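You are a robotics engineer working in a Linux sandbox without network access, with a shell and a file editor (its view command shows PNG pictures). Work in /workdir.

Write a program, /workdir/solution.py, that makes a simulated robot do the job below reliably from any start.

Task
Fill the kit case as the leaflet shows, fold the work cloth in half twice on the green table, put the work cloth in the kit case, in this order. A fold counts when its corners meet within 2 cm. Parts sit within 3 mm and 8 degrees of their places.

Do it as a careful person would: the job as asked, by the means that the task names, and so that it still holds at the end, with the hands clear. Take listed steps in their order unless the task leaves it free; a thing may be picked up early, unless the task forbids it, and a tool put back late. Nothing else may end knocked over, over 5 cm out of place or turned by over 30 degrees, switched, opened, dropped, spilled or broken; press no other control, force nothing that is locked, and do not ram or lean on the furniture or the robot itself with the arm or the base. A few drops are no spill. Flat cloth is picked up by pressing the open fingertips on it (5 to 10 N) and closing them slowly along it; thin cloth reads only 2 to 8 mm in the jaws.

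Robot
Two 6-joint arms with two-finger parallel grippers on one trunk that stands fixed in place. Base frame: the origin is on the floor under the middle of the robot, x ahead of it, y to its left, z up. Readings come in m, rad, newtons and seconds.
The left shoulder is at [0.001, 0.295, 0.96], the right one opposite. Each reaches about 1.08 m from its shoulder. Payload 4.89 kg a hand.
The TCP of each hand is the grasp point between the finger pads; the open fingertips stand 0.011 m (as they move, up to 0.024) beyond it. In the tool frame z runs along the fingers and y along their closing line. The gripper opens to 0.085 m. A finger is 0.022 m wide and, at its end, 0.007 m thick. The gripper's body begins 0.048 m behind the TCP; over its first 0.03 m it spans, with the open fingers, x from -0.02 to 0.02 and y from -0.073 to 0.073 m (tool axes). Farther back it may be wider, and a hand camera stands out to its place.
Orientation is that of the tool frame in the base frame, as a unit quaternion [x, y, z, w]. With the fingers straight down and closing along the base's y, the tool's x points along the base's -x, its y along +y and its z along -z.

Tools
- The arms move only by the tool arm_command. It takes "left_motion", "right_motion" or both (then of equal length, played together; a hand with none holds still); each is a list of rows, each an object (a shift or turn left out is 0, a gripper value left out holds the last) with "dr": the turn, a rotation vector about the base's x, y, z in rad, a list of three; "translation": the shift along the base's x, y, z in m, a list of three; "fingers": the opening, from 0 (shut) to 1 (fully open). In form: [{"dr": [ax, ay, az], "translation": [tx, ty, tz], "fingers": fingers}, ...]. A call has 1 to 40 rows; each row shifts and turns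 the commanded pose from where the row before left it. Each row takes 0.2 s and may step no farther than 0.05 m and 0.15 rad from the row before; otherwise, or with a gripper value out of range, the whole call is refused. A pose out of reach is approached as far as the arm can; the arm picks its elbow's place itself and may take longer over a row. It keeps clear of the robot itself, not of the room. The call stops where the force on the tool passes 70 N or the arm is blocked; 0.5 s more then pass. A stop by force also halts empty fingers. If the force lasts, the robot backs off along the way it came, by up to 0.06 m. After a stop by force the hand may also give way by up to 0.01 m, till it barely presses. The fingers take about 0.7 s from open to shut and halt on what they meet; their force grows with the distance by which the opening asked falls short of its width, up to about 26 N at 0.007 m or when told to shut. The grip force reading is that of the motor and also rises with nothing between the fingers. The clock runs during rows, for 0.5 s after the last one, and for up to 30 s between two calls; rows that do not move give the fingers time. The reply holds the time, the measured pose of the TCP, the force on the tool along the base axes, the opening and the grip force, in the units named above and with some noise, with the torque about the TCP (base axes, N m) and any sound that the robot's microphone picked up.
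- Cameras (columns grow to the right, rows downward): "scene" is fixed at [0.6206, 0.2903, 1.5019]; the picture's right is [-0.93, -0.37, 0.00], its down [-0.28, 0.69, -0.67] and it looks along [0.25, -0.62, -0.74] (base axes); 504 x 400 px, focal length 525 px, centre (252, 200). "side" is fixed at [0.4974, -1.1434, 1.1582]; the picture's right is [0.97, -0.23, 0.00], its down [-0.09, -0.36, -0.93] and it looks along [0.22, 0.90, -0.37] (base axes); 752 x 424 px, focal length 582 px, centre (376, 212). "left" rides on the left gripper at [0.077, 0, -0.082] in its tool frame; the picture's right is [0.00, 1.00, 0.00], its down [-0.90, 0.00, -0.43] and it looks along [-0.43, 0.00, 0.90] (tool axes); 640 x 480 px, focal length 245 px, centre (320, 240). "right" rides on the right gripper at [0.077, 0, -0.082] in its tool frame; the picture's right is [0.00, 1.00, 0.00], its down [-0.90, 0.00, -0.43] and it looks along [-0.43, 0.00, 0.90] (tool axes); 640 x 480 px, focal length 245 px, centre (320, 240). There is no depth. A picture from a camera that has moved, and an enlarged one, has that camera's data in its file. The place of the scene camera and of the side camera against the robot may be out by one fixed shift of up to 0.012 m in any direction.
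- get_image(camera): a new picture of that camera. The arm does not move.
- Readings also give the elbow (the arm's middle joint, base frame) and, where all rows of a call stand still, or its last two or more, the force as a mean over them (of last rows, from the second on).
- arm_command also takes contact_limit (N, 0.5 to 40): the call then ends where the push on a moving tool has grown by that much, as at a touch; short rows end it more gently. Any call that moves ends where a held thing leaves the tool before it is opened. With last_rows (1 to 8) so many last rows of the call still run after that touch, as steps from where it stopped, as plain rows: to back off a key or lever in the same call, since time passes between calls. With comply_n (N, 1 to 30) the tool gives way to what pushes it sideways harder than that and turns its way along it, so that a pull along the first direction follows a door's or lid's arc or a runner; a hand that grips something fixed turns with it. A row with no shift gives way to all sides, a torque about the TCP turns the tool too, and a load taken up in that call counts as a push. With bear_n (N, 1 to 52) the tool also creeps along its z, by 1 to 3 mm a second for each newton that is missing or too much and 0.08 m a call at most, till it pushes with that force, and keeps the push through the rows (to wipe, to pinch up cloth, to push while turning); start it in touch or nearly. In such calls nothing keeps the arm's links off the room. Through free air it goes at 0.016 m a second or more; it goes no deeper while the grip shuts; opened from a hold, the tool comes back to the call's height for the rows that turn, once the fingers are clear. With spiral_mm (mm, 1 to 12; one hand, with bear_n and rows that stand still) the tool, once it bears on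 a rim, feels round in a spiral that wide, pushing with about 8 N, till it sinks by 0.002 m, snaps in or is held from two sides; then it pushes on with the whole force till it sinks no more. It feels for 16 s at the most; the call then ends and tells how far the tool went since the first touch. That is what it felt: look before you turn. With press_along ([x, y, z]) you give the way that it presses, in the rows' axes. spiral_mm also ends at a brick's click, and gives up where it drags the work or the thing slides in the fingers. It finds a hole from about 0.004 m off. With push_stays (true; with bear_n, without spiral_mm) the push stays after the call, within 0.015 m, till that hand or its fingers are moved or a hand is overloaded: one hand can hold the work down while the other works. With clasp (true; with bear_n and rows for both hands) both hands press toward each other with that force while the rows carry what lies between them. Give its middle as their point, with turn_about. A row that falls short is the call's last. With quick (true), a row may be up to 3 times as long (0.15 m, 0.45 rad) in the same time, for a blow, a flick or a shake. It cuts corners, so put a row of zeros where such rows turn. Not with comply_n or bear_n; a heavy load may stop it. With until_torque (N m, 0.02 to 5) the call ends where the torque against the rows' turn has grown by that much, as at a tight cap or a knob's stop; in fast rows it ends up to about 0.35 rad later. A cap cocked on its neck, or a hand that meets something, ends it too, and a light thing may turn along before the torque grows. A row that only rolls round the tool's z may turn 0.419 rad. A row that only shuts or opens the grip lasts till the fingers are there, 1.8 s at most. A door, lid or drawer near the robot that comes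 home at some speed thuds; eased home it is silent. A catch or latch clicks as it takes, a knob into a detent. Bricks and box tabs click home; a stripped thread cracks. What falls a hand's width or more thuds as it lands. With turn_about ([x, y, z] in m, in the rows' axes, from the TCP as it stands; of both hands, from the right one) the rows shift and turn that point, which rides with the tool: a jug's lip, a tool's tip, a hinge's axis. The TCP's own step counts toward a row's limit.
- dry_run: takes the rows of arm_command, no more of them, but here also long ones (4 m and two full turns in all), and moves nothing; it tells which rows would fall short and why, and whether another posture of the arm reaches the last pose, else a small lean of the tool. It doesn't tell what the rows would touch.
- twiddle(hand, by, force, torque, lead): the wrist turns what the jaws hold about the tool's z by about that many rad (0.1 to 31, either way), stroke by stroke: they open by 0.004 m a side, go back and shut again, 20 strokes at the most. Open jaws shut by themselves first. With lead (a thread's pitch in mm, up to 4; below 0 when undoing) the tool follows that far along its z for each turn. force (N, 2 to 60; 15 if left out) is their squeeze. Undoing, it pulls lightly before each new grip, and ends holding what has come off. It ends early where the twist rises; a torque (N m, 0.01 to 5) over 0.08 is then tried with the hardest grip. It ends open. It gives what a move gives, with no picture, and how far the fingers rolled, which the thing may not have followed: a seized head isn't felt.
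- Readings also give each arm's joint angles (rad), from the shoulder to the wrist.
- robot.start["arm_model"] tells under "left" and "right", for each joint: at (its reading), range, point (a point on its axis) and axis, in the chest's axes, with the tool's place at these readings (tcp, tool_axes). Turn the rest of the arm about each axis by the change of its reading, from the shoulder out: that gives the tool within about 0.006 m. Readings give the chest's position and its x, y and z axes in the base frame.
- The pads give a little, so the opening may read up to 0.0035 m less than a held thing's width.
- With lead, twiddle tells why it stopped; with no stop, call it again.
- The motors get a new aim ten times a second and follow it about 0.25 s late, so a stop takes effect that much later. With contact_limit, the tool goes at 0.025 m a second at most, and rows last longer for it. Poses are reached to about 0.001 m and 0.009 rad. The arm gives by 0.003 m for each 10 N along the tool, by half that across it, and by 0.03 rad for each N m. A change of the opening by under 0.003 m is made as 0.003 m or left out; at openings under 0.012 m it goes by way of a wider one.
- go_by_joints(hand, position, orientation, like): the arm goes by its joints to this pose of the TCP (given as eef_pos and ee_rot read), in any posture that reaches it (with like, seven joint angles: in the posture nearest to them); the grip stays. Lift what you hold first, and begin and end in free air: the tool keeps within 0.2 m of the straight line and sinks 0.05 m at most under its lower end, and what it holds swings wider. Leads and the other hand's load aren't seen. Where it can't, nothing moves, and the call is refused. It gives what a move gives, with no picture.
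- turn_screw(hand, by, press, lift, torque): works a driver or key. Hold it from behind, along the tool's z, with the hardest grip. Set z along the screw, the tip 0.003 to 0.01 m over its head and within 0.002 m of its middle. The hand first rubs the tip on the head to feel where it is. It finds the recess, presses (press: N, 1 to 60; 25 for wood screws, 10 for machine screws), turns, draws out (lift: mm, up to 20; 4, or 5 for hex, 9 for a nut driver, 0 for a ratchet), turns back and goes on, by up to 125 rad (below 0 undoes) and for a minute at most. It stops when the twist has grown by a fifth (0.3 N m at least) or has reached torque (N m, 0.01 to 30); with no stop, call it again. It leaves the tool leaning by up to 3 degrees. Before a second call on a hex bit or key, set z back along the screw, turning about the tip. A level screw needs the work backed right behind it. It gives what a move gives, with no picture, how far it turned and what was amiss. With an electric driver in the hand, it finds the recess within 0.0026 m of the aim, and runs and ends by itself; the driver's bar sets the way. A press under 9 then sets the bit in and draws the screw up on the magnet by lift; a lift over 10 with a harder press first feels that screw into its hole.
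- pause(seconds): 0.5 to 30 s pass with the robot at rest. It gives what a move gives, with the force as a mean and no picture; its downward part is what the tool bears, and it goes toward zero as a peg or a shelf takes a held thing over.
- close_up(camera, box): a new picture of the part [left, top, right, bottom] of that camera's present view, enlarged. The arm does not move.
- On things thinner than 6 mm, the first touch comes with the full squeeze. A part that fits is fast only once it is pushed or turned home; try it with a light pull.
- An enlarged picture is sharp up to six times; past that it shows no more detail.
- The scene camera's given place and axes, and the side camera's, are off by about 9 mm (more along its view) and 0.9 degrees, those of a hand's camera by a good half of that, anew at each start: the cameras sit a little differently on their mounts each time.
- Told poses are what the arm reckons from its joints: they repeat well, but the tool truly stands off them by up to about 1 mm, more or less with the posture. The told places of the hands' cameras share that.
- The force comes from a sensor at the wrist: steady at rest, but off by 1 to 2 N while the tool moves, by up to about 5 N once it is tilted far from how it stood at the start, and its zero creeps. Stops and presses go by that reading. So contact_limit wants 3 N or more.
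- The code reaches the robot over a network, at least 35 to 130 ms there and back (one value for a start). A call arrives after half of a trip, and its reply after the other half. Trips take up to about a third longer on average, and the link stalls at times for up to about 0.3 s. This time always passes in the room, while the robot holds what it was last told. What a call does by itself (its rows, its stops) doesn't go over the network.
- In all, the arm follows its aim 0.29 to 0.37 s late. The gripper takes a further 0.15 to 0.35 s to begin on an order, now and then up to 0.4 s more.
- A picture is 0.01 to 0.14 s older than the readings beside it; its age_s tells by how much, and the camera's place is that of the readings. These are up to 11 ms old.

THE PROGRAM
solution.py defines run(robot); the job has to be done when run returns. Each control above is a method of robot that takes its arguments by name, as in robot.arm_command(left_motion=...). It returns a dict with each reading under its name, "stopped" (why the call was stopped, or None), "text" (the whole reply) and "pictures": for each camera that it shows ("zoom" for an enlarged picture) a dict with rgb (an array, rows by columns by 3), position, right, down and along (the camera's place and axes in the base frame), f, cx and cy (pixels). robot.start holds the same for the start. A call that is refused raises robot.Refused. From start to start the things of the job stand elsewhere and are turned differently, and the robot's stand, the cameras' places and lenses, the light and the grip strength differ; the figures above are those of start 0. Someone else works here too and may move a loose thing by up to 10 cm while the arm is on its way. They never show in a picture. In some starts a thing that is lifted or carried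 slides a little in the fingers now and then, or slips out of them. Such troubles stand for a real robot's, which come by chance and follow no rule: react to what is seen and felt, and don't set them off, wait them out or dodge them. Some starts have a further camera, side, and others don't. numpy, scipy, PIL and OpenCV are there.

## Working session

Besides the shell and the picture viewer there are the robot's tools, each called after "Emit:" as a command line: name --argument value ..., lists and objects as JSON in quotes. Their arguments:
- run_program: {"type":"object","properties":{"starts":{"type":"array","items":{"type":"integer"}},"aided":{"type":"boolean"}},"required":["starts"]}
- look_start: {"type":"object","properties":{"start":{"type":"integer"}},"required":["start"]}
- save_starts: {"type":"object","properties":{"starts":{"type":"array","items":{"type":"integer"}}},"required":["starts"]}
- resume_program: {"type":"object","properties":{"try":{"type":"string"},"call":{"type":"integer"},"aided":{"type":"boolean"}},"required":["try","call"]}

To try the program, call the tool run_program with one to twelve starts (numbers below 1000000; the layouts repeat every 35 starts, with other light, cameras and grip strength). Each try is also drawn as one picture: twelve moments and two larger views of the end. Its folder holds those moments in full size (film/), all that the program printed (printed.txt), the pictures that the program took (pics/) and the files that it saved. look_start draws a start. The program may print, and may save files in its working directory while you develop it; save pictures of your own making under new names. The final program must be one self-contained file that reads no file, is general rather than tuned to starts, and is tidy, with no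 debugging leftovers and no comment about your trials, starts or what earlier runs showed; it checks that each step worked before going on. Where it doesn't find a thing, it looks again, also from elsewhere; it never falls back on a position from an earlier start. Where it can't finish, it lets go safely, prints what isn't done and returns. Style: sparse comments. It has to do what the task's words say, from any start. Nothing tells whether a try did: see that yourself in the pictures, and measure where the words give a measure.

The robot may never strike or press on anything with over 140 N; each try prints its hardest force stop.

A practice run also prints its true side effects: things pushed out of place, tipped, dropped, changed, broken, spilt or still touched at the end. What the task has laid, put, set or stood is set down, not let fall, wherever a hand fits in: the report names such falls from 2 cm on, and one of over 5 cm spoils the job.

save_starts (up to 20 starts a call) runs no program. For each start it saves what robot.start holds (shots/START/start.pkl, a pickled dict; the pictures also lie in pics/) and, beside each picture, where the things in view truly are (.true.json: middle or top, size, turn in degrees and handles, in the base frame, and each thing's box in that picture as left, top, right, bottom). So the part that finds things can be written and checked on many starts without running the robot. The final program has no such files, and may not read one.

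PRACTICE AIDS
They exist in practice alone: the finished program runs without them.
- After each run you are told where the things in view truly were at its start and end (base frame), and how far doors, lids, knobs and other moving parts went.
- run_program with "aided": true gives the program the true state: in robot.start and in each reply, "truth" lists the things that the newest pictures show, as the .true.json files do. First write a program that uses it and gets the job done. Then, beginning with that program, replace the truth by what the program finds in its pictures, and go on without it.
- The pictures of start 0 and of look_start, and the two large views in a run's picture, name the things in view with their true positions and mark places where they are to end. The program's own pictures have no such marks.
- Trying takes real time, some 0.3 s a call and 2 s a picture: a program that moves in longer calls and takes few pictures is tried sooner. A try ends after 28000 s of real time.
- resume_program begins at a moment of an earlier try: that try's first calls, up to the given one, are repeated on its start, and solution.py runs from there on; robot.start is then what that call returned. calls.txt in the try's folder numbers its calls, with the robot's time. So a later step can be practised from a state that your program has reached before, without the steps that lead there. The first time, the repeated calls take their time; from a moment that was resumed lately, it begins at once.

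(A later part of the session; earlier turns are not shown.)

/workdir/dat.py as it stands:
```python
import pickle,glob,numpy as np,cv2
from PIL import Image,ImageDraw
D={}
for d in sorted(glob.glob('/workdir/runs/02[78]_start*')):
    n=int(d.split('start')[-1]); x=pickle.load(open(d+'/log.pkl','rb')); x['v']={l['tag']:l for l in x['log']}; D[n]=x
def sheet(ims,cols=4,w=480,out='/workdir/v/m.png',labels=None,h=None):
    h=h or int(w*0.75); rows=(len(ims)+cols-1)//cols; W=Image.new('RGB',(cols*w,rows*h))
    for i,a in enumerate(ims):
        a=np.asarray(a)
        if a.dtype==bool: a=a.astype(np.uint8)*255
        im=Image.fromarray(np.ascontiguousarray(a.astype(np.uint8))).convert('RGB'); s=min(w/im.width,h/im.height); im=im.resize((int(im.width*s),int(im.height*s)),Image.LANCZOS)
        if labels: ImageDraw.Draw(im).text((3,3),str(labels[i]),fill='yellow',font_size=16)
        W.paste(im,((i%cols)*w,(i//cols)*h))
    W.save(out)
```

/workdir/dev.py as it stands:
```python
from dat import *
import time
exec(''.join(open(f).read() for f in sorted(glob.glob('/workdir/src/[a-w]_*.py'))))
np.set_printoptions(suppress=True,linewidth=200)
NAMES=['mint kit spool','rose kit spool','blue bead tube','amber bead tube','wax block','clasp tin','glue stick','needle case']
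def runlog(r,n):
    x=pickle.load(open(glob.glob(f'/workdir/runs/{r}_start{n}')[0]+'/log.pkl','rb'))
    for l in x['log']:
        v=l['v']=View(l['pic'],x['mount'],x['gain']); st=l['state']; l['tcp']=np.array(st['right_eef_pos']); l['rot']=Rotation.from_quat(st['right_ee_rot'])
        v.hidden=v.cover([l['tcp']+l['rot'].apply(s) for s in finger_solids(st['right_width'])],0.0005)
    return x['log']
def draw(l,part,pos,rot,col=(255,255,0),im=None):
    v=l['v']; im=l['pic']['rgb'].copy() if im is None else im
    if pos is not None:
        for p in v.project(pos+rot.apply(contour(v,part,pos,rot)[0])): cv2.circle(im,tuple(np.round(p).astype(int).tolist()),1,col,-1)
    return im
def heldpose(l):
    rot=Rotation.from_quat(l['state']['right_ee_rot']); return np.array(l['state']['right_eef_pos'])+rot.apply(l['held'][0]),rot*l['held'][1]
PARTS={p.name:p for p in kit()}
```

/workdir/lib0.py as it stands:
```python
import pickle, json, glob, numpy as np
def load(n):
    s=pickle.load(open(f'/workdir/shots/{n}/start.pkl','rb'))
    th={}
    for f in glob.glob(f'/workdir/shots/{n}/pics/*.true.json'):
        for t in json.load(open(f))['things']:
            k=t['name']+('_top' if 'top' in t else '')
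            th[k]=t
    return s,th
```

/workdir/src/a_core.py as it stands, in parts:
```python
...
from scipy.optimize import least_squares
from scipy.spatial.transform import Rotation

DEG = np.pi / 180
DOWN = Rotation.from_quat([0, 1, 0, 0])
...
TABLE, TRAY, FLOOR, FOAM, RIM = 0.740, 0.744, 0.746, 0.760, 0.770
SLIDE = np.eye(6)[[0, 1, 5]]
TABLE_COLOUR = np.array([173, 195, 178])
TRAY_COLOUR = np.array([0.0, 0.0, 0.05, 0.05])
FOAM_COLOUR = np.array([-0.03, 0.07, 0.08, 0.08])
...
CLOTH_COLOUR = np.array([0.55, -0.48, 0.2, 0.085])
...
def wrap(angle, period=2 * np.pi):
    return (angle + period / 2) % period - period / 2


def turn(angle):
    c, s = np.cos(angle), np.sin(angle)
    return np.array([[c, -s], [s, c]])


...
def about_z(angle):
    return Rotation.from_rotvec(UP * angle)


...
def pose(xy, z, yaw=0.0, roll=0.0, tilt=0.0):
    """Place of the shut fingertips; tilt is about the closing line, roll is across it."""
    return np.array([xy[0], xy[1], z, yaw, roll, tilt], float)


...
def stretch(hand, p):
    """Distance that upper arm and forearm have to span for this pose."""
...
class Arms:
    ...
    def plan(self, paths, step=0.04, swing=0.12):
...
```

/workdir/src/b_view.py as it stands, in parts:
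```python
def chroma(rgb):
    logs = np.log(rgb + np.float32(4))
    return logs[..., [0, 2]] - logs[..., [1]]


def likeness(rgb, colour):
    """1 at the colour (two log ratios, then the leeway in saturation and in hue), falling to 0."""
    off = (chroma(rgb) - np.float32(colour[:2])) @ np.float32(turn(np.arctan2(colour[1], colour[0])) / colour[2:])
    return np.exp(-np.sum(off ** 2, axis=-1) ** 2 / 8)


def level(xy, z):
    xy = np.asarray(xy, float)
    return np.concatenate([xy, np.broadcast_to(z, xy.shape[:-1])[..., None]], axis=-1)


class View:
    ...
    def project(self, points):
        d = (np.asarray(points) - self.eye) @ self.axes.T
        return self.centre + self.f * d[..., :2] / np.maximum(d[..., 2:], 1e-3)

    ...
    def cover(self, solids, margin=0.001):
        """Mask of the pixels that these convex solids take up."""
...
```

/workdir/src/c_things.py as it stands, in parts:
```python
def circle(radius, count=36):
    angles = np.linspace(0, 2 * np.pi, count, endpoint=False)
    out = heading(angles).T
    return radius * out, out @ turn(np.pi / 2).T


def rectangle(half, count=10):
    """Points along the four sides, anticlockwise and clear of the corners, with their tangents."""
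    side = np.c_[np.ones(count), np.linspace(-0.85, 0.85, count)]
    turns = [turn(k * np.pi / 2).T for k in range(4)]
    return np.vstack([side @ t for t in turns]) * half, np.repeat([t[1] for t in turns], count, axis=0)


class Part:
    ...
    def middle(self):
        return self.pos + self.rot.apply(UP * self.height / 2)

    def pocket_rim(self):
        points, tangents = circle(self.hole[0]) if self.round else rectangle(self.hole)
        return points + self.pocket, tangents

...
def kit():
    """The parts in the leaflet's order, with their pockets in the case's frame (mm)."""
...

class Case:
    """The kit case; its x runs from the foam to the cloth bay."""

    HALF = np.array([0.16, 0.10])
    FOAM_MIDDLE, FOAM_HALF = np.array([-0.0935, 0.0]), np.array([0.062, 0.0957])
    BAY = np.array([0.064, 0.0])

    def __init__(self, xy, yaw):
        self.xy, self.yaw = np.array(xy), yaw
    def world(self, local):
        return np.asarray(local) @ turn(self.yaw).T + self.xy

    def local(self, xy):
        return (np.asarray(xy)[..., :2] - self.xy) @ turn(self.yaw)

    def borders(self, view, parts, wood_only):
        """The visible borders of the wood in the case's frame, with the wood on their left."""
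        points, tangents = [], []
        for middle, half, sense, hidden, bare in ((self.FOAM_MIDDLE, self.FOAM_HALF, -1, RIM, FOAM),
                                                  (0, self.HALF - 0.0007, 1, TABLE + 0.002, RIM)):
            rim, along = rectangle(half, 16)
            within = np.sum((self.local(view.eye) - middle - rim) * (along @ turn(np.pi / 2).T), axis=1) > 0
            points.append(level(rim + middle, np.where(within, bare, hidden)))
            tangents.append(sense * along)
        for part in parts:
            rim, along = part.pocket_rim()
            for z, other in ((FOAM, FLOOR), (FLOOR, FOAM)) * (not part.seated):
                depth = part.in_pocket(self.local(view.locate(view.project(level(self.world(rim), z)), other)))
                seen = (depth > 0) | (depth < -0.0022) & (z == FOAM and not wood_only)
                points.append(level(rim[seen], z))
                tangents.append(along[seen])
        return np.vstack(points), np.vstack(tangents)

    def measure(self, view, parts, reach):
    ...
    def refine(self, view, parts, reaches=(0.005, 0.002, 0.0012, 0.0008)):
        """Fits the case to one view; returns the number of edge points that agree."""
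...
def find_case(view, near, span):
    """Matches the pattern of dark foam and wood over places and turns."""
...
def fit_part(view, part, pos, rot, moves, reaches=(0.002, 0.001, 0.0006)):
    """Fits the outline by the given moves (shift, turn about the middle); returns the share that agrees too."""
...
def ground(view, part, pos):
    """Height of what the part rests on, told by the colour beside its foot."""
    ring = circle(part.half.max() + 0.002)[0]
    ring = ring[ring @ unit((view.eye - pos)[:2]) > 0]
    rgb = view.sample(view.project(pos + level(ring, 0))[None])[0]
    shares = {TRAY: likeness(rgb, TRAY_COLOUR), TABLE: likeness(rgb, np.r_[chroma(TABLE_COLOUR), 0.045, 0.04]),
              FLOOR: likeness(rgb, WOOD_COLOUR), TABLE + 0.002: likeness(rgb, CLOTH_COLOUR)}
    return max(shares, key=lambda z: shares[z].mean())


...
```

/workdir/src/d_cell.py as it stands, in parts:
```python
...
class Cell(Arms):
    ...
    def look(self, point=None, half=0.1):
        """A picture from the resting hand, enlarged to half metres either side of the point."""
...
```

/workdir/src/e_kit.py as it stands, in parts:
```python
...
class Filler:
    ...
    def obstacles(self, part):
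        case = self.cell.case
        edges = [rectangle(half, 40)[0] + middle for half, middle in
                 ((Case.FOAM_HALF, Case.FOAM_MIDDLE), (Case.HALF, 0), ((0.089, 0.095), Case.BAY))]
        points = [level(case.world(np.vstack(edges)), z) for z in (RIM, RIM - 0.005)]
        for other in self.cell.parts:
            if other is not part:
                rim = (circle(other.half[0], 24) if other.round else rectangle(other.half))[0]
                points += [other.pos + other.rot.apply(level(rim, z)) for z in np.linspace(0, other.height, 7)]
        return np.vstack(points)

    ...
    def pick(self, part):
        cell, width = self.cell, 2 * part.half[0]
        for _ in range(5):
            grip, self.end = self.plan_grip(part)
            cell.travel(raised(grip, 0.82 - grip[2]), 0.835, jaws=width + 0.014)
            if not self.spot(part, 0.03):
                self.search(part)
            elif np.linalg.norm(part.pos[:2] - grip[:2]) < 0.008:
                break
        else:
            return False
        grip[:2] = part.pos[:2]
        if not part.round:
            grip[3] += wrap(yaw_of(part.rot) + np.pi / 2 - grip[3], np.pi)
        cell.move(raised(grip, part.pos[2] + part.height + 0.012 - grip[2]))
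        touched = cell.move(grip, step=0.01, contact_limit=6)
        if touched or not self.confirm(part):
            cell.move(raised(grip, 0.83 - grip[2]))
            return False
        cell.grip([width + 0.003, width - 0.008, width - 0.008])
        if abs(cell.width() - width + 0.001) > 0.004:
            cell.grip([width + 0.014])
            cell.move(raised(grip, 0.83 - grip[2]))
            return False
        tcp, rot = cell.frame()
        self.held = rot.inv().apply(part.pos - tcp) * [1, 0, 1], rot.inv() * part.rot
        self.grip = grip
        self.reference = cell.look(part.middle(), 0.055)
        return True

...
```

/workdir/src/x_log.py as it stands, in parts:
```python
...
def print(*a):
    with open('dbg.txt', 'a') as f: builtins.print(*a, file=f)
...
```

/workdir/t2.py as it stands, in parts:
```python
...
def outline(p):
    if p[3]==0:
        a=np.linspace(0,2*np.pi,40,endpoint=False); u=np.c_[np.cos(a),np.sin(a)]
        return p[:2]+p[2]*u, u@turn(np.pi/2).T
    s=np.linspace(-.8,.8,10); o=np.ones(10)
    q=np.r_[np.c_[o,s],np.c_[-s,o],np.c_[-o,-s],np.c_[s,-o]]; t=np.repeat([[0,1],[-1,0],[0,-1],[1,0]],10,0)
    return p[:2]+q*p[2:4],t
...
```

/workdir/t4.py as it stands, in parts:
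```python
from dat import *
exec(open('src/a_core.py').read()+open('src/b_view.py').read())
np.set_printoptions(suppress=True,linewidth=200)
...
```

```bash
cd /workdir && cat > t11.py <<'E'
from dev import *
ims=[]
for r,n in(('035',7),('035',9)):
    L=runlog(r,n); l=[l for l in L if l['tag']=='place needle case'][2]; v=l['v']; parts=kit(); c=Case(*l['case'])
    for p in parts: p.seated=True; p.pos=level(c.world(p.pocket),FLOOR); p.rot=about_z(c.yaw)
    d=find_case(v,c.xy,0.14); print((d.world((-.09,0))-c.world((-.09,0)))*1e3,(d.yaw-c.yaw)/DEG)
    for re in (0.005,0.002,0.0012,0.0008): print(d.refine(v,parts,(re,)),((d.world((-.09,0))-c.world((-.09,0)))*1e3).round(1),round((d.yaw-c.yaw)/DEG,2))
    im=cv2.resize(l['pic']['rgb'],None,fx=2,fy=2,interpolation=cv2.INTER_CUBIC); p,_=c.borders(v,parts,False)
    for q in v.project(level(c.world(p[:,:2]),p[:,2])): cv2.circle(im,tuple(np.round(2*q+.5).astype(int).tolist()),1,(255,0,0),-1)
    for q in d.measure(v,parts,0.005)[1]: cv2.circle(im,tuple(np.round(2*q+.5).astype(int).tolist()),2,(0,255,255),-1)
    ims.append(im)
sheet(ims,2,900)
E
python3 t11.py
```

```text
[ 1.99884071 -1.54319568] -0.29081190768447457
64 [ 0.9 -1.8] 0.49
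64 [ 0.5 -2.3] 0.67
63 [ 0.1 -2.5] 0.76
67 [-0.2 -2.5] 0.75
[ 2.03198479 -0.81790534] 0.5210944961667208
70 [ 1.1 -1.6] 0.26
78 [ 0.9 -1.9] 0.36
73 [ 0.9 -2.2] 0.45
72 [ 0.9 -2.3] 0.47
```

View /workdir/v/m.png

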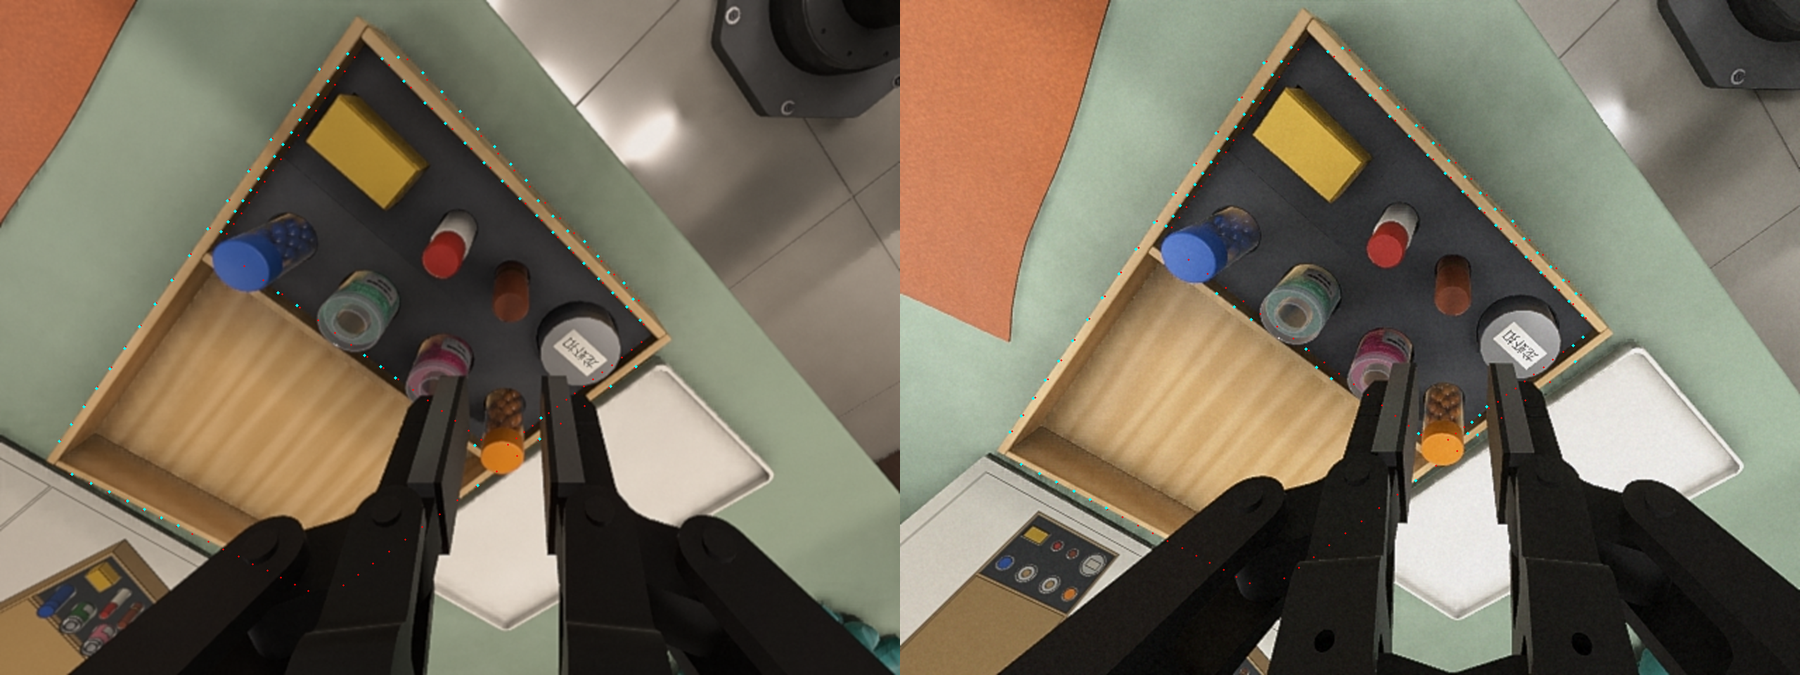

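```bash
cd /workdir && python3 - <<'E'
s=open('src/c_things.py').read()
a=s.index("        points, tangents = [], []\n        for middle, half"); b=s.index('        for part in parts:\n            rim, along = part.pocket_rim()')
s=s[:a]+'''        inner, along = rectangle(self.FOAM_HALF, 16)
        outer = rectangle(self.HALF - 0.0007, 16)[0]
        within = np.sum((self.local(view.eye) - outer) * (along @ turn(np.pi / 2).T), axis=1) > 0
        points = [level(inner + self.FOAM_MIDDLE, np.where(along[:, 1] > 0.5, FOAM, RIM)),
                  level(outer, np.where(within, RIM, TABLE + 0.002))]
        tangents = [-along, along]
'''+s[b:]
open('src/c_things.py','w').write(s)
E
cat > t11.py <<'E'
from dev import *
def go(r,n):
    L=runlog(r,n); parts=kit(); out=[]
    for k,name in enumerate(PARTS):
        if k<4: continue
        ls=[l for l in L if l['tag']=='place '+name]; c0=Case(*ls[2]['case']); es=[]
        for l,rel in((ls[0],0),(ls[2],1)):
            for j,p in enumerate(parts):
                p.seated=j<k+rel; p.pos=level(c0.world(p.pocket),FLOOR) if p.seated else None; p.rot=about_z(c0.yaw)
            if not rel: parts[k].pos,parts[k].rot=heldpose(l)
            c=find_case(l['v'],c0.xy,0.14); cnt=c.refine(l['v'],parts)
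            e=[fit_part(l['v'],p,level(c.world(p.pocket),FLOOR),about_z(c.yaw),SLIDE[:2])[0][:2]-c.world(p.pocket) for p in parts if p.seated]
            es.append('%3d %4.1f %4.1f'%(cnt,*(np.median(e,axis=0)*1e3)))
        out.append(' '.join(es))
    print(n,' | '.join(out))
for n in (3,4,7,8,9,10,11,12): go('035',n)
E
python3 t11.py
```

```text
3 154  0.2 -0.2 149  0.7  0.2 | 147  0.5  0.2 122  0.9  0.2 | 160 -0.2  0.0 121 -0.2  0.1 | 113 -0.6  0.3  90  0.0 -0.5
4 140  0.5  0.3 150  0.6  0.2 | 128  0.6 -0.1 108  1.0  0.2 | 146  0.2  0.4 109  0.3  0.3 | 113  0.5  0.5 100  0.3 -0.6
7 161  0.1  0.7 149  0.3  0.2 | 142  0.5  0.2 121  0.9 -0.1 | 156  0.6  0.5 124  0.5  0.2 | 111 -0.4  0.1  74 -0.3 -0.9
8 147  0.3 -0.1 146  0.5  0.2 | 122  0.6  0.2 106  1.0  0.1 | 151  0.3  0.3 122  0.3  0.2 | 119 -0.1  0.4  83  0.0 -0.6
9 158  0.3  0.2 145  0.2 -0.4 | 131  0.4  0.1 104  0.4 -0.0 | 157 -0.3  0.1 120  0.2 -0.4 | 125 -0.2  0.1  75  0.1 -0.5
10 111  0.3  0.0 181 -0.3  0.1 | 155 -0.4  0.0 137 -0.5 -0.2 | 168 -0.1  0.3 127 -0.7 -0.4 | 132 -0.4 -0.1  92 -0.3 -0.5
11 164 -0.1  0.1 164  0.0  0.1 | 136  0.1 -0.1 131  0.4  0.0 | 168 -0.1 -0.1 128  0.4  0.3 | 128 -0.7 -0.8  85 -0.5 -0.8
12 110  0.0  0.2 188  0.0  0.5 | 113  0.1  0.3 100  0.1  0.9 | 158 -0.4  0.5 113 -0.9  0.2 | 111 -0.2  0.5  68 -0.1 -0.8
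```

```bash
cd /workdir && for f in old/e13.py old/e16.py old/e18.py; do echo "## $f"; cat $f | cut -c1-260; done; grep -n "def tool" -A3 lib0.py base.py cl.py | head -20; grep -n "def pinch" -A12 cl.py lib0.py base.py | cut -c1-220| head -40
```

```text
## old/e13.py
def run(robot):
    b=Res(robot); edge,ky=limits(b.T)
    C=b.C; m=C.mean(0); v=unit(np.cross([0,0,1],C[0]+C[3]-C[1]-C[2])*[1,1,0]); v*=np.sign(v[1])
    gl,gr=(m+v*0.105,m+v*0.02)
    gl[2]=gr[2]=Z; b.c0=np.round(m+v*0.065,2)
    twofold(b,gl,gr,25,-10,W,edge+0.19+(0.036-W)/2,force=9,shut=SH)
## old/e16.py
def run(robot):
    b=Res(robot); edge,ky=limits(b.T)
    C=b.C; m=C.mean(0); v=unit(np.cross([0,0,1],C[0]+C[3]-C[1]-C[2])*[1,1,0]); v*=np.sign(v[1])
    m[0]+=0.002
    gl,gr=(m+v*0.105,m+v*0.02)
    gl[2]=gr[2]=Z; b.c0=np.round(m+v*0.065,2)
    twofold(b,gl,gr,25,-10,0.056,edge+0.138,force=9,shut=0.0,the=48)
    carry(b,edge)
## old/e18.py
def rel(b,tag):
    b.look('side',b.c0,0.16); t=truth(b.last).get('work cloth')
    if t: C=np.array(t['own_corners']); print(tag,np.round((C-C.mean(0))*1000).astype(int).tolist(),'max',round(1000*max(np.linalg.norm(p-q) for p in C for q in C)),b.st['right_width'] if 'right_width' in b.st else '')
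def run(robot):
    b=Res(robot); h=0.052; lean=20
    k=b.T['kit case_top']; yaw=np.radians(k['yaw']+90); v=np.array([-np.sin(yaw),np.cos(yaw),0]); bay=np.array(k['top'])*[1,1,0]+[0,0,Z]; u=np.array([v[1],-v[0],0])
    K=np.array(b.T['work cloth']['corners']); K=K[np.argsort(K[:,1])[2:]]; m=K.mean(0)
    if KIND=='X': r0=tool(yaw-np.pi/2); w=0.045; g=m-v*0.018; sh=0*v; back=0.018
    if KIND=='Y': r0=tool(yaw); w=0.024; g=m-v*(w/2-0.006); sh=0*v; back=0.004
    if KIND=='W': r0=tool(yaw); w=0.055; g=m-v*(w/2+0.014); sh=0*v; back=0.014
    b.pinch(g,r0,w,shift=sh,n=10,force=9); rel(b,'pinch'); p=b.tip(); d0=(p-bay)@v; ox=(p-bay)@u
    b.c0=bay-v*0.07
    def go(pts,**kw): b.tipmove([(bay+u*ox+v*d+[0,0,z],R.from_rotvec(-u*np.radians(t))*r0) for d,z,t in pts],**kw)
    if KIND!='Y': lean=0; h=0.058
    go([(d0+0.015,h*0.6,lean/2),(-0.125-back,h,lean)],step=0.012); rel(b,'lift')
    go([(-0.08,h,lean),(-0.04,h-0.012,lean)],step=0.012); rel(b,'over')
    b.c0=bay; e=0.055-back+(0 if KIND!='W' else -w/2+0.01)
    go([(0.0,0.034,lean),(e,0.022,lean)],step=0.012); rel(b,'in')
    if KIND=='Y': b.rows([{'fingers':0.1*(i+1)} for i in range(4)]+[{'fingers':0.4}]*2)
    else:
        b.tipmove([(bay+u*ox+v*e-[0,0,0.01],r0)],contact_limit=3.5)
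        b.rows([{'fingers':0}]+[{'fingers':float(f)} for f in np.linspace(0,w/0.085,9)[1:]]+[{'fingers':w/0.085}]*2,bear_n=4)
    go([(e,0.06,lean),(e,0.12,0)],step=0.015); rel(b,'rel')
    b.move([bay[0],bay[1],0.92],DOWN,fingers=1); b.pic('right',[170,100,470,325])
base.py:4:def tool(yaw=0,tilt=0):
base.py-5-    return R.from_rotvec([0,0,yaw])*R.from_rotvec([0,-tilt,0])*DOWN
base.py-6-class Bot:
base.py-7-    def __init__(s,robot):
cl.py:22:    def pinch(s,g,rot,w=0.03,shift=(0,0,0),force=7,n=8):
cl.py-23-        f=w/0.085
cl.py-24-        s.tipmove([([g[0],g[1],0.80],rot),([g[0],g[1],0.756],rot)],fingers=f)
cl.py-25-        s.tipmove([([g[0],g[1],0.73],rot)],contact_limit=3.5)
cl.py-26-        s.rows([{'fingers':f}]*2+[{'fingers':float(x),'translation':(np.array(shift)/n).tolist()} for x in np.linspace(f,0,n+1)[1:]]+[{'fingers':0}]*3,bear_n=force,press_along=[0,0,-1])
cl.py-27-        print('pinched',s.st['right_width'],np.round(s.tip(),4))
cl.py-28-    def release(s,w=0.03,up=0.07,back=(0,0,0)):
cl.py-29-        s.rows([{'fingers':float(x)} for x in np.linspace(0,w/0.085,4)[1:]])
cl.py-30-        p,r=s.pose(); s.move(p+[0,0,up]+np.array(back),r)
cl.py-31-def arc(a,b,h,n=14,side=(0,0,0)):
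cl.py-32-    a=np.asarray(a,float); b=np.asarray(b,float)
cl.py-33-    return [a+(b-a)*(1-np.cos(t))/2+(np.array([0,0,h])+side)*np.sin(t) for t in np.linspace(0,np.pi,n+1)[1:]]
cl.py-34-def lean(rot,u,a):
--
cl.py:59:    def pinch(s,g,rot,w=0.03,shift=(0,0,0),force=7,n=8,hand='right'):
cl.py-60-        f=w/0.085; z=rot.apply([0,0,1]); x=rot.apply([1,0,0])
cl.py-61-        low=0.011*abs(x[2]); g=np.array(g)-(x*np.sign(-x[2])*0.011*min(1,abs(x[2])*6))*[1,1,0]
cl.py-62-        s.tipmove([([g[0],g[1],0.80],rot),([g[0],g[1],0.75+low],rot)],fingers=f,hand=hand)
cl.py-63-        s.tipmove([([g[0],g[1],0.73],rot)],contact_limit=3.5,hand=hand)
cl.py-64-        s.rows([{'fingers':f}]*2+[{'fingers':float(x),'translation':(np.array(shift)/n).tolist()} for x in np.linspace(f,0,n+1)[1:]]+[{'fingers':0}]*3,bear_n=force,press_along=[0,0,-1],hand=hand)
cl.py-65-        print('pinched',hand,s.st[hand+'_width'],np.round(s.tip(hand),4))
cl.py-66-    def drag(s,g,yaw,g2,yaw2):
cl.py-67-        s.tipmove([([g[0],g[1],0.80],tool(yaw)),([g[0],g[1],0.74],tool(yaw))],fingers=1)
cl.py-68-        s.tipmove([([g[0],g[1],0.72],tool(yaw))],contact_limit=3.5)
cl.py-69-        d=(np.array(g2)-g)*[1,1,0]; n=int(np.ceil(max(np.linalg.norm(d)/0.012,abs(yaw2-yaw)/0.04)))
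cl.py-70-        s.rows([{'fingers':1}]*2+[{'translation':(d/n).tolist(),'dr':[0,0,(yaw2-yaw)/n]}]*n,bear_n=4)
cl.py-71-        p,r=s.pose(); s.move(p+[0,0,0.06],r)
```

```bash
cd /workdir && cat > t12.py <<'E'
from dev import *
import json
rows=[]
for n in range(35):
    T={}
    for f in glob.glob(f'shots/{n}/pics/*.true.json')+glob.glob(f'shots/{n}/*.true.json'):
        x=json.load(open(f)); x=x['things'] if isinstance(x,dict) else x
        T.update({t['name']+('_top' if 'top' in t else ''):t for t in x})
    k=T['kit case']; c=Case(k['centre'][:2],(k['yaw']+90)*DEG); tb=T['green table_top']; edge=tb['top'][0]-0.33; ry=tb['top'][1]-0.6
    cl=T['work cloth']; K=np.array(cl['corners']); lf=T.get('kit leaflet')
    print(n,'edge %.2f right %.3f'%(edge,ry),'case',c.xy,round(c.yaw/DEG),'sideY %.3f %.3f'%(c.world((-.16,-.1))[1],c.world((.16,-.1))[1]),'cloth',cl['centre'][:2],'leaf',lf and lf['centre'][:2],lf and lf['yaw']+90)
print(tb,lf)
E
python3 t12.py
```

```text
0 edge 0.57 right -0.745 case [ 0.79  -0.303] 5 sideY -0.417 -0.389 cloth [0.831, -0.6] leaf None None
1 edge 0.57 right -0.695 case [ 0.78  -0.268] -6 sideY -0.351 -0.384 cloth [0.752, -0.542] leaf None None
2 edge 0.57 right -0.595 case [ 0.787 -0.156] 5 sideY -0.270 -0.242 cloth [0.732, -0.448] leaf None None
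3 edge 0.57 right -0.595 case [ 0.789 -0.151] -5 sideY -0.237 -0.265 cloth [0.748, -0.417] leaf None None
4 edge 0.57 right -0.595 case [ 0.748 -0.143] -2 sideY -0.237 -0.249 cloth [0.775, -0.455] leaf None None
5 edge 0.57 right -0.645 case [ 0.75  -0.205] -5 sideY -0.291 -0.319 cloth [0.825, -0.493] leaf None None
6 edge 0.57 right -0.645 case [ 0.791 -0.212] -8 sideY -0.289 -0.333 cloth [0.766, -0.481] leaf None None
7 edge 0.57 right -0.695 case [ 0.765 -0.241] 0 sideY -0.341 -0.341 cloth [0.761, -0.551] leaf None None
8 edge 0.57 right -0.595 case [ 0.783 -0.14 ] 0 sideY -0.240 -0.240 cloth [0.837, -0.445] leaf None None
9 edge 0.57 right -0.645 case [ 0.787 -0.198] 2 sideY -0.304 -0.292 cloth [0.803, -0.477] leaf None None
10 edge 0.57 right -0.595 case [ 0.78  -0.146] -3 sideY -0.237 -0.254 cloth [0.735, -0.424] leaf None None
11 edge 0.57 right -0.595 case [ 0.778 -0.158] 1 sideY -0.261 -0.255 cloth [0.795, -0.442] leaf None None
12 edge 0.57 right -0.595 case [ 0.752 -0.158] -3 sideY -0.249 -0.266 cloth [0.707, -0.404] leaf None None
13 edge 0.57 right -0.595 case [ 0.747 -0.139] -1 sideY -0.236 -0.242 cloth [0.831, -0.413] leaf None None
14 edge 0.62 right -0.645 case [ 0.842 -0.213] -5 sideY -0.299 -0.327 cloth [0.789, -0.461] leaf None None
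15 edge 0.57 right -0.595 case [ 0.775 -0.151] -5 sideY -0.237 -0.265 cloth [0.766, -0.431] leaf None None
16 edge 0.62 right -0.645 case [ 0.824 -0.199] -3 sideY -0.290 -0.307 cloth [0.762, -0.482] leaf None None
17 edge 0.57 right -0.645 case [ 0.781 -0.209] 1 sideY -0.312 -0.306 cloth [0.833, -0.5] leaf None None
18 edge 0.62 right -0.645 case [ 0.832 -0.191] 2 sideY -0.297 -0.285 cloth [0.865, -0.46] leaf None None
19 edge 0.57 right -0.745 case [ 0.753 -0.299] -3 sideY -0.390 -0.407 cloth [0.829, -0.583] leaf None None
20 edge 0.57 right -0.695 case [ 0.749 -0.262] -1 sideY -0.359 -0.365 cloth [0.766, -0.553] leaf None None
21 edge 0.57 right -0.595 case [ 0.789 -0.14 ] -1 sideY -0.237 -0.243 cloth [0.798, -0.438] leaf None None
22 edge 0.57 right -0.595 case [ 0.765 -0.159] 3 sideY -0.267 -0.250 cloth [0.714, -0.411] leaf None None
23 edge 0.57 right -0.595 case [ 0.771 -0.149] 2 sideY -0.255 -0.243 cloth [0.8, -0.415] leaf None None
24 edge 0.57 right -0.645 case [ 0.745 -0.19 ] -2 sideY -0.284 -0.296 cloth [0.76, -0.513] leaf None None
25 edge 0.57 right -0.595 case [ 0.756 -0.147] -5 sideY -0.233 -0.261 cloth [0.803, -0.431] leaf None None
26 edge 0.57 right -0.595 case [ 0.771 -0.155] 3 sideY -0.263 -0.246 cloth [0.778, -0.444] leaf None None
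27 edge 0.57 right -0.645 case [ 0.773 -0.192] 2 sideY -0.298 -0.286 cloth [0.792, -0.481] leaf None None
28 edge 0.57 right -0.645 case [ 0.789 -0.205] 0 sideY -0.305 -0.305 cloth [0.784, -0.49] leaf None None
29 edge 0.57 right -0.745 case [ 0.76  -0.301] -3 sideY -0.392 -0.409 cloth [0.806, -0.573] leaf None None
30 edge 0.57 right -0.695 case [ 0.777 -0.261] -2 sideY -0.355 -0.367 cloth [0.813, -0.521] leaf None None
31 edge 0.57 right -0.695 case [ 0.788 -0.238] 0 sideY -0.338 -0.338 cloth [0.792, -0.529] leaf None None
32 edge 0.57 right -0.595 case [ 0.785 -0.151] -3 sideY -0.242 -0.259 cloth [0.793, -0.432] leaf None None
33 edge 0.62 right -0.645 case [ 0.81  -0.209] -9 sideY -0.283 -0.333 cloth [0.777, -0.484] leaf None None
34 edge 0.62 right -0.695 case [ 0.808 -0.263] -4 sideY -0.352 -0.374 cloth [0.78, -0.554] leaf None None
{'name': 'green table', 'top': [0.95, -0.095, 0.74], 'size': [1.2, 0.66], 'yaw': -90.0} None
```

```bash
cd /workdir && cat > t13.py <<'E'
from dev import *
s=pickle.load(open('shots/0/start.pkl','rb'))
for j in s['arm_model']['right']['joints'] if 'joints' in s['arm_model']['right'] else s['arm_model']['right']: print(j)
L=runlog('035',12)
for l in L[:8]+L[-8:]:
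    st=l['state']; y=(Rotation.from_quat(st['right_ee_rot'])*DOWN.inv()).as_euler('ZXY')/DEG; print(np.round(st['right_eef_pos'],2),y.round(),st['right_joint angles'])
for c in ((0.842,-0.213),(0.79,-0.303),(0.783,-0.14),(0.748,-0.143)):
    print(c,[[round(stretch('right',pose((c[0]+0.056,c[1]+dy),z,np.pi,0,-t*DEG)),3).item() for t in (0,10,20)] for dy,z in((-0.19,0.74),(0.03,0.77))])
E
python3 t13.py
```

```text
at
range
point
axis
slides
tcp
tool_axes
[ 0.7  -0.27  1.07] [-0.  0.  0.] [0.024, 0.368, 0.0, 1.306, 1.674, 1.571, 0.026]
[ 0.7  -0.27  1.07] [-0.  0.  0.] [0.024, 0.368, 0.0, 1.306, 1.674, 1.571, 0.026]
[ 0.66 -0.15  0.82] [-70.   0.  -0.] [0.216, 0.595, 0.0, 1.658, 2.253, 1.573, 1.435]
[ 0.65 -0.15  0.97] [-20.   0. -20.] [0.298, 0.333, 0.0, 1.74, 2.358, 1.777, 0.623]
[ 0.66 -0.15  0.9 ] [120.   0.  15.] [0.319, 0.497, 0.0, 1.613, 2.164, 1.829, -1.78]
[ 0.66 -0.15  0.82] [110.  -0.  -0.] [0.215, 0.59, 0.0, 1.662, 2.253, 1.571, -1.712]
[ 0.66 -0.15  0.82] [ 40.   0. -10.] [0.178, 0.545, 0.0, 1.808, 2.503, 1.482, -0.511]
[0.71 0.04 1.02] [ 0. -0.  0.] [0.452, 0.768, 0.0, 0.803, 1.569, 1.573, 0.449]
[ 0.62 -0.17  0.88] [ 43.   0. -18.] [0.117, 0.351, 0.0, 1.988, 2.599, 1.381, -0.613]
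[0.89 0.02 0.84] [  6.  -0. -12.] [0.361, 1.192, 0.0, 0.525, 1.92, 1.625, 0.257]
[0.89 0.02 0.79] [  5.  -0. -12.] [0.361, 1.236, 0.0, 0.567, 2.004, 1.627, 0.265]
[0.89 0.02 0.79] [  5.   0. -12.] [0.358, 1.234, 0.0, 0.569, 2.004, 1.618, 0.264]
[ 0.62 -0.13  0.87] [ -2.   0. -12.] [0.286, 0.438, 0.0, 1.847, 2.482, 1.635, 0.323]
[ 0.62 -0.13  0.83] [ -2.  -0. -12.] [0.288, 0.504, 0.0, 1.873, 2.573, 1.641, 0.316]
[ 0.62 -0.13  0.88] [ -2.  -0. -12.] [0.29, 0.417, 0.0, 1.838, 2.452, 1.641, 0.316]
[ 0.7  -0.15  0.94] [-0.  0. -0.] [0.202, 0.527, 0.0, 1.415, 1.95, 1.569, 0.208]
(0.842, -0.213) [[0.729, 0.683, 0.641], [0.764, 0.719, 0.679]]
(0.79, -0.303) [[0.679, 0.633, 0.591], [0.693, 0.646, 0.604]]
(0.783, -0.14) [[0.674, 0.628, 0.587], [0.732, 0.688, 0.649]]
(0.748, -0.143) [[0.639, 0.592, 0.551], [0.698, 0.654, 0.615]]
```

```bash
cd /workdir && python3 - <<'E'
s=open('src/e_kit.py').read()
s=s.replace("        self.reference = cell.look(part.middle(), 0.055)\n","")
open('src/e_kit.py','w').write(s)

s=open('src/c_things.py').read()
a=s.index('class Case:')
s=s[:a]+'''class Frame:
    """A place and a turn on the table."""

    def __init__(self, xy, yaw):
        self.xy, self.yaw = np.array(xy), yaw

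    def world(self, local):
        return np.asarray(local) @ turn(self.yaw).T + self.xy

    def local(self, xy):
        return (np.asarray(xy)[..., :2] - self.xy) @ turn(self.yaw)


class Case(Frame):
    """The kit case; its x runs from the foam to the cloth bay."""

    HALF = np.array([0.16, 0.10])
    FOAM_MIDDLE, FOAM_HALF = np.array([-0.0935, 0.0]), np.array([0.062, 0.0957])
    BAY, BAY_HALF = np.array([0.064, 0.0]), np.array([0.089, 0.095])

'''+s[s.index('    def borders(self'):]
s+='''

def table_edges(view, case):
    """The x of the table's near edge and the y of its right edge."""
    cell, corner = 0.002, np.array([0.4, case.xy[1] - 0.7])
    flat, seen = view.plan(corner, (300, 400), cell, TABLE)
    top = cv2.GaussianBlur(likeness(flat, TABLE_GREEN) + likeness(flat, CLOTH_COLOUR), (0, 0), 1) > 0.5
    patches, _ = ndimage.label(ndimage.binary_opening(top & seen, iterations=4))
    top = patches == 1 + np.bincount(patches.ravel(), minlength=2)[1:].argmax()
    if top.sum() * cell ** 2 < 0.05:
        return None
    near = np.percentile(top.argmax(axis=0)[top.any(axis=0)], 30)
    right = np.percentile(top.argmax(axis=1)[top.any(axis=1)], 30)
    return corner + (np.array([near, right]) - 0.5) * cell


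class Cloth(Frame):
    """The cloth's outline seen from above; the next fold runs along its y, and the last one lies at +y."""

    CORNERS = np.array([[-1, -1], [1, -1], [1, 1], [-1, 1]])

    def __init__(self, points, sure, yaw):
        angle = cv2.minAreaRect(points.astype(np.float32))[2] * DEG
        ways = self.CORNERS @ turn(yaw + wrap(angle - yaw, np.pi / 2)).T
        corners = points[(points @ ways.T).argmax(axis=0)]
        along = self.CORNERS[:, 0] @ corners
        super().__init__(corners.mean(axis=0), np.arctan2(along[1], along[0]))
        self.outline, self.corners = self.local(points), self.local(corners)
        self.size = (self.CORNERS * self.corners).sum(axis=0) / 2
        self.area = cv2.contourArea(points.astype(np.float32))
        self.sure, self.whole = sure, sure.all()

    def follow(self, seen):
        """Moves this outline onto what is seen of the cloth now; says whether the two agree."""
        tree, points = cKDTree(self.outline), seen.world(seen.outline[seen.sure][::4])
        starts = [[*self.xy, self.yaw], [*seen.world([(seen.size[0] - self.size[0]) / 2, 0]), seen.yaw]]
        fit = min((least_squares(lambda q: tree.query(Frame(q[:2], q[2]).local(points))[0], start, loss="soft_l1",
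                                 f_scale=0.002, x_scale=[1, 1, 8], diff_step=2e-4, max_nfev=40) for start in starts),
                  key=lambda f: f.cost)
        self.xy, self.yaw = fit.x[:2], fit.x[2]
        return np.percentile(fit.fun, 90) < 0.006


def find_cloth(view, near, span, yaw, edges, z):
    cell = 0.001
    count, corner = int(2 * span / cell), np.asarray(near) - span
    flat, seen = view.plan(corner, (count, count), cell, z)
    seen &= np.all(np.moveaxis(np.indices(seen.shape), 0, -1) * cell + corner > edges, axis=-1)
    orange = (cv2.GaussianBlur(likeness(flat, CLOTH_COLOUR), (0, 0), 1) > 0.4) & seen
    orange = cv2.morphologyEx(orange.astype(np.uint8), cv2.MORPH_CLOSE, np.ones((5, 5)))
    rings = cv2.findContours(orange, cv2.RETR_EXTERNAL, cv2.CHAIN_APPROX_NONE)[0]
    ring = max(rings, key=cv2.contourArea, default=None)
    if ring is None or cv2.contourArea(ring) * cell ** 2 < 0.004:
        return None
    ring = ring[:, 0, ::-1]
    return Cloth(corner + ring * cell, ndimage.binary_erosion(seen, iterations=3)[tuple(ring.T)], yaw)
'''
s=s.replace("likeness(rgb, np.r_[chroma(TABLE_COLOUR), 0.045, 0.04])","likeness(rgb, TABLE_GREEN)")
open('src/c_things.py','w').write(s)
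s=open('src/a_core.py').read()
s=s.replace("TRAY_COLOUR =","TABLE_GREEN = np.array([-0.117, -0.089, 0.05, 0.045])\nTRAY_COLOUR =")
s=s.replace("from scipy.spatial.transform","from scipy.spatial import cKDTree\nfrom scipy.spatial.transform")
open('src/a_core.py','w').write(s)
s=open('src/e_kit.py').read(); s=s.replace("((0.089, 0.095), Case.BAY)","(Case.BAY_HALF, Case.BAY)"); open('src/e_kit.py','w').write(s)
E
cat > t14.py <<'E'
from dev import *
ims=[]
for r,n in [('035',n) for n in (3,4,7,8,9,10,11,12)]+[('032',n) for n in (14,18,33)]+[('031',0)]:
    L=runlog(r,n); l=L[1]; v=l['v']; T=l['T']; c=Case(T['kit case']['centre'][:2],(T['kit case']['yaw']+90)*DEG); tb=T['green table_top']['top']
    t0=time.process_time(); e=table_edges(v,c); k=find_cloth(v,c.world((0,-0.3)),0.3,0,e,0.742); K=np.array(T['work cloth']['corners'])[:,:2]; W=k.world(k.corners)
    print(n,((e-[tb[0]-.33,tb[1]-.6])*1e3).round(1),k.whole,(k.size*1e3).round(),round(k.area,4),[(w-K[np.linalg.norm(K-w,axis=1).argmin()]).__mul__(1e3).round().tolist() for w in W],round(time.process_time()-t0,2))
    im=l['pic']['rgb'].copy()
    for p,s in zip(v.project(level(k.world(k.outline),0.742)),k.sure): cv2.circle(im,tuple(np.round(p).astype(int).tolist()),1,(0,0,255) if s else (255,255,0),-1)
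    ims.append(im)
sheet(ims,4,400)
E
python3 t14.py
```

```text
3 [-5. -5.] True [258. 255.] 0.0655 [[2.0, 3.0], [-2.0, 3.0], [-2.0, -3.0], [3.0, -2.0]] 0.08
4 [-3. -3.] True [256. 253.] 0.0648 [[4.0, 3.0], [-2.0, 5.0], [-4.0, -3.0], [4.0, -3.0]] 0.05
7 [-3. -3.] True [254. 252.] 0.064 [[5.0, 4.0], [-6.0, 10.0], [-2.0, -3.0], [5.0, -1.0]] 0.05
8 [-3. -4.] False [249. 254.] 0.0616 [[3.0, 4.0], [-15.0, 3.0], [-4.0, -3.0], [4.0, -2.0]] 0.05
9 [-3. -4.] False [257. 254.] 0.0641 [[4.0, 4.0], [-4.0, 5.0], [-2.0, -2.0], [3.0, -2.0]] 0.05
10 [-5. -4.] True [256. 255.] 0.0652 [[3.0, 1.0], [-3.0, 4.0], [-4.0, -2.0], [2.0, -3.0]] 0.05
11 [-5. -4.] False [256. 255.] 0.0651 [[1.0, 3.0], [-7.0, 4.0], [-4.0, -2.0], [2.0, -2.0]] 0.05Traceback (most recent call last):
  File "/workdir/t14.py", line 5, in <module>
    t0=time.process_time(); e=table_edges(v,c); k=find_cloth(v,c.world((0,-0.3)),0.3,0,e,0.742); K=np.array(T['work cloth']['corners'])[:,:2]; W=k.world(k.corners)
                                                                                                                                                 ^^^^^^^
AttributeError: 'NoneType' object has no attribute 'world'
```

View /workdir/v/m.png

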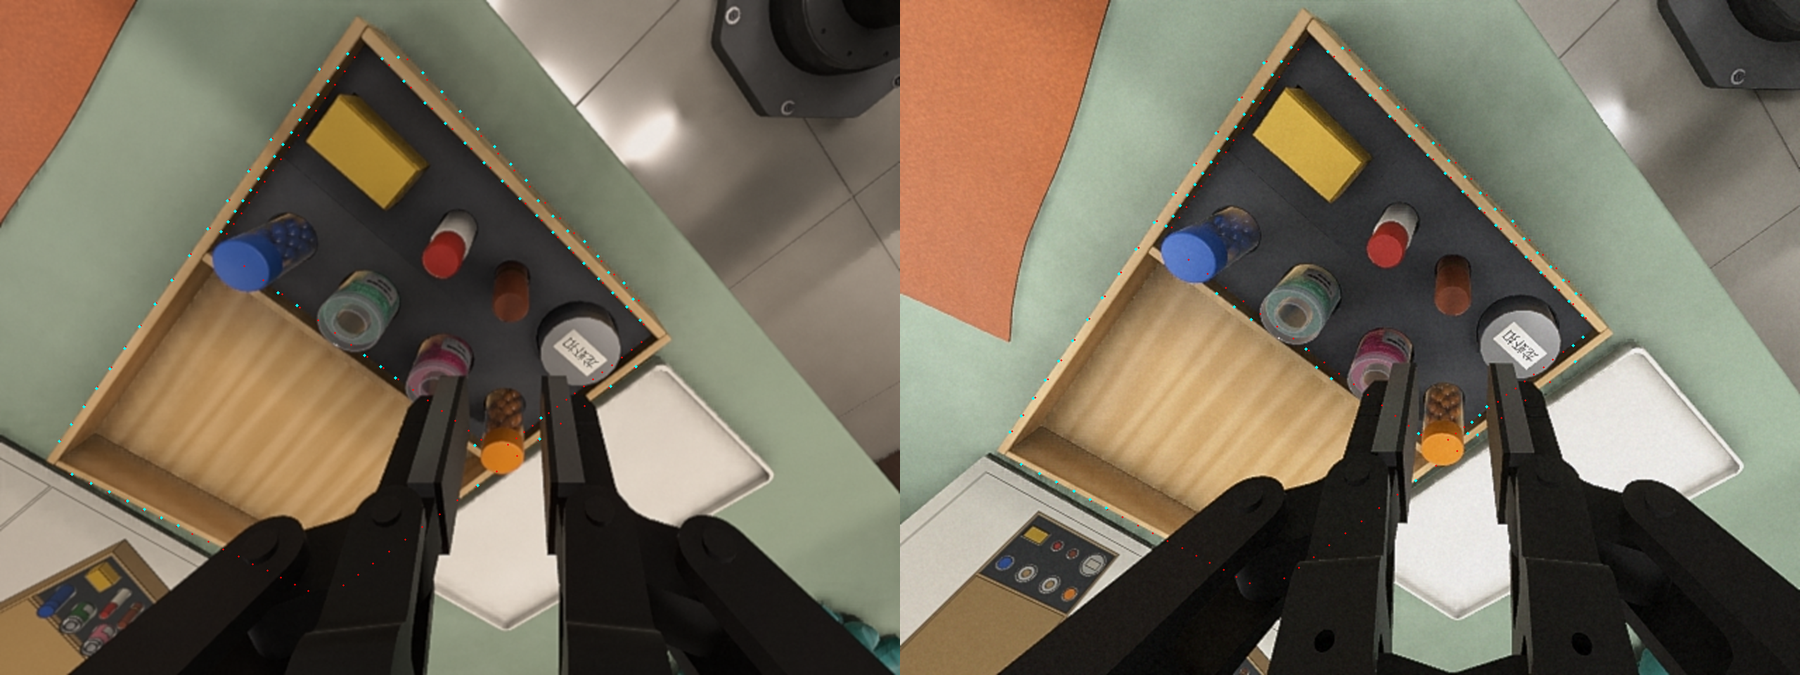

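```bash
cd /workdir && cat > t15.py <<'E'
from dev import *
ims=[]
for r,n in [('035',n) for n in (3,4,7,8,9,10,11,12)]+[('032',n) for n in (14,18,33)]+[('031',0)]:
    L=runlog(r,n); l=L[1]; v=l['v']; T=l['T']; K=np.array(T['work cloth']['corners']); K=K.mean(0)+(K-K.mean(0))*0.85
    m=(v.cover([K],0)>0)&(v.hidden==0); c=chroma(cv2.GaussianBlur(v.rgb,(0,0),1))[m]
    print(n,np.percentile(c,[1,50,99],axis=0).round(2).T.tolist(), np.percentile(np.arctan2(c[:,1],c[:,0]),[1,50,99]).round(2),np.median(v.rgb[m],axis=0).round(), table_edges(v,Case(T['kit case']['centre'][:2],0)))
    ims+=[v.rgb.clip(0,255)]
sheet(ims,4,400)
E
python3 t15.py
```

```text
3 [[0.55, 0.57, 0.6], [-0.5, -0.47, -0.41]] [-0.72 -0.69 -0.64] [214. 119.  73.] [ 0.565 -0.6  ]
4 [[0.52, 0.56, 0.59], [-0.5, -0.46, -0.39]] [-0.73 -0.69 -0.64] [236. 133.  82.] [ 0.567 -0.598]
7 [[0.47, 0.52, 0.57], [-0.45, -0.37, -0.29]] [-0.68 -0.62 -0.55] [199. 116.  78.] [ 0.567 -0.698]
8 [[0.49, 0.54, 0.56], [-0.48, -0.44, -0.36]] [-0.72 -0.68 -0.63] [212. 121.  75.] [ 0.567 -0.599]
9 [[0.46, 0.53, 0.56], [-0.48, -0.43, -0.36]] [-0.73 -0.69 -0.64] [201. 117.  74.] [ 0.567 -0.649]
10 [[0.53, 0.56, 0.58], [-0.49, -0.46, -0.4]] [-0.72 -0.69 -0.64] [196. 111.  69.] [ 0.565 -0.599]
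11 [[0.49, 0.53, 0.56], [-0.48, -0.44, -0.37]] [-0.73 -0.68 -0.64] [190. 110.  70.] [ 0.565 -0.599]
12 [[0.52, 0.54, 0.55], [-0.48, -0.45, -0.4]] [-0.73 -0.7  -0.65] [221. 127.  80.] [ 0.839 -0.599]
14 [[0.48, 0.53, 0.56], [-0.49, -0.44, -0.36]] [-0.73 -0.69 -0.64] [184. 107.  66.] [ 0.659 -0.59 ]
18 [[0.47, 0.53, 0.58], [-0.48, -0.42, -0.34]] [-0.71 -0.67 -0.63] [188. 109.  70.] [ 0.615 -0.646]
33 [[0.41, 0.49, 0.52], [-0.45, -0.4, -0.32]] [-0.72 -0.69 -0.66] [223. 135.  89.] [ 0.615 -0.648]
0 [[0.44, 0.49, 0.55], [-0.47, -0.4, -0.33]] [-0.71 -0.68 -0.64] [207. 126.  83.] [ 0.563  -0.7392]
```

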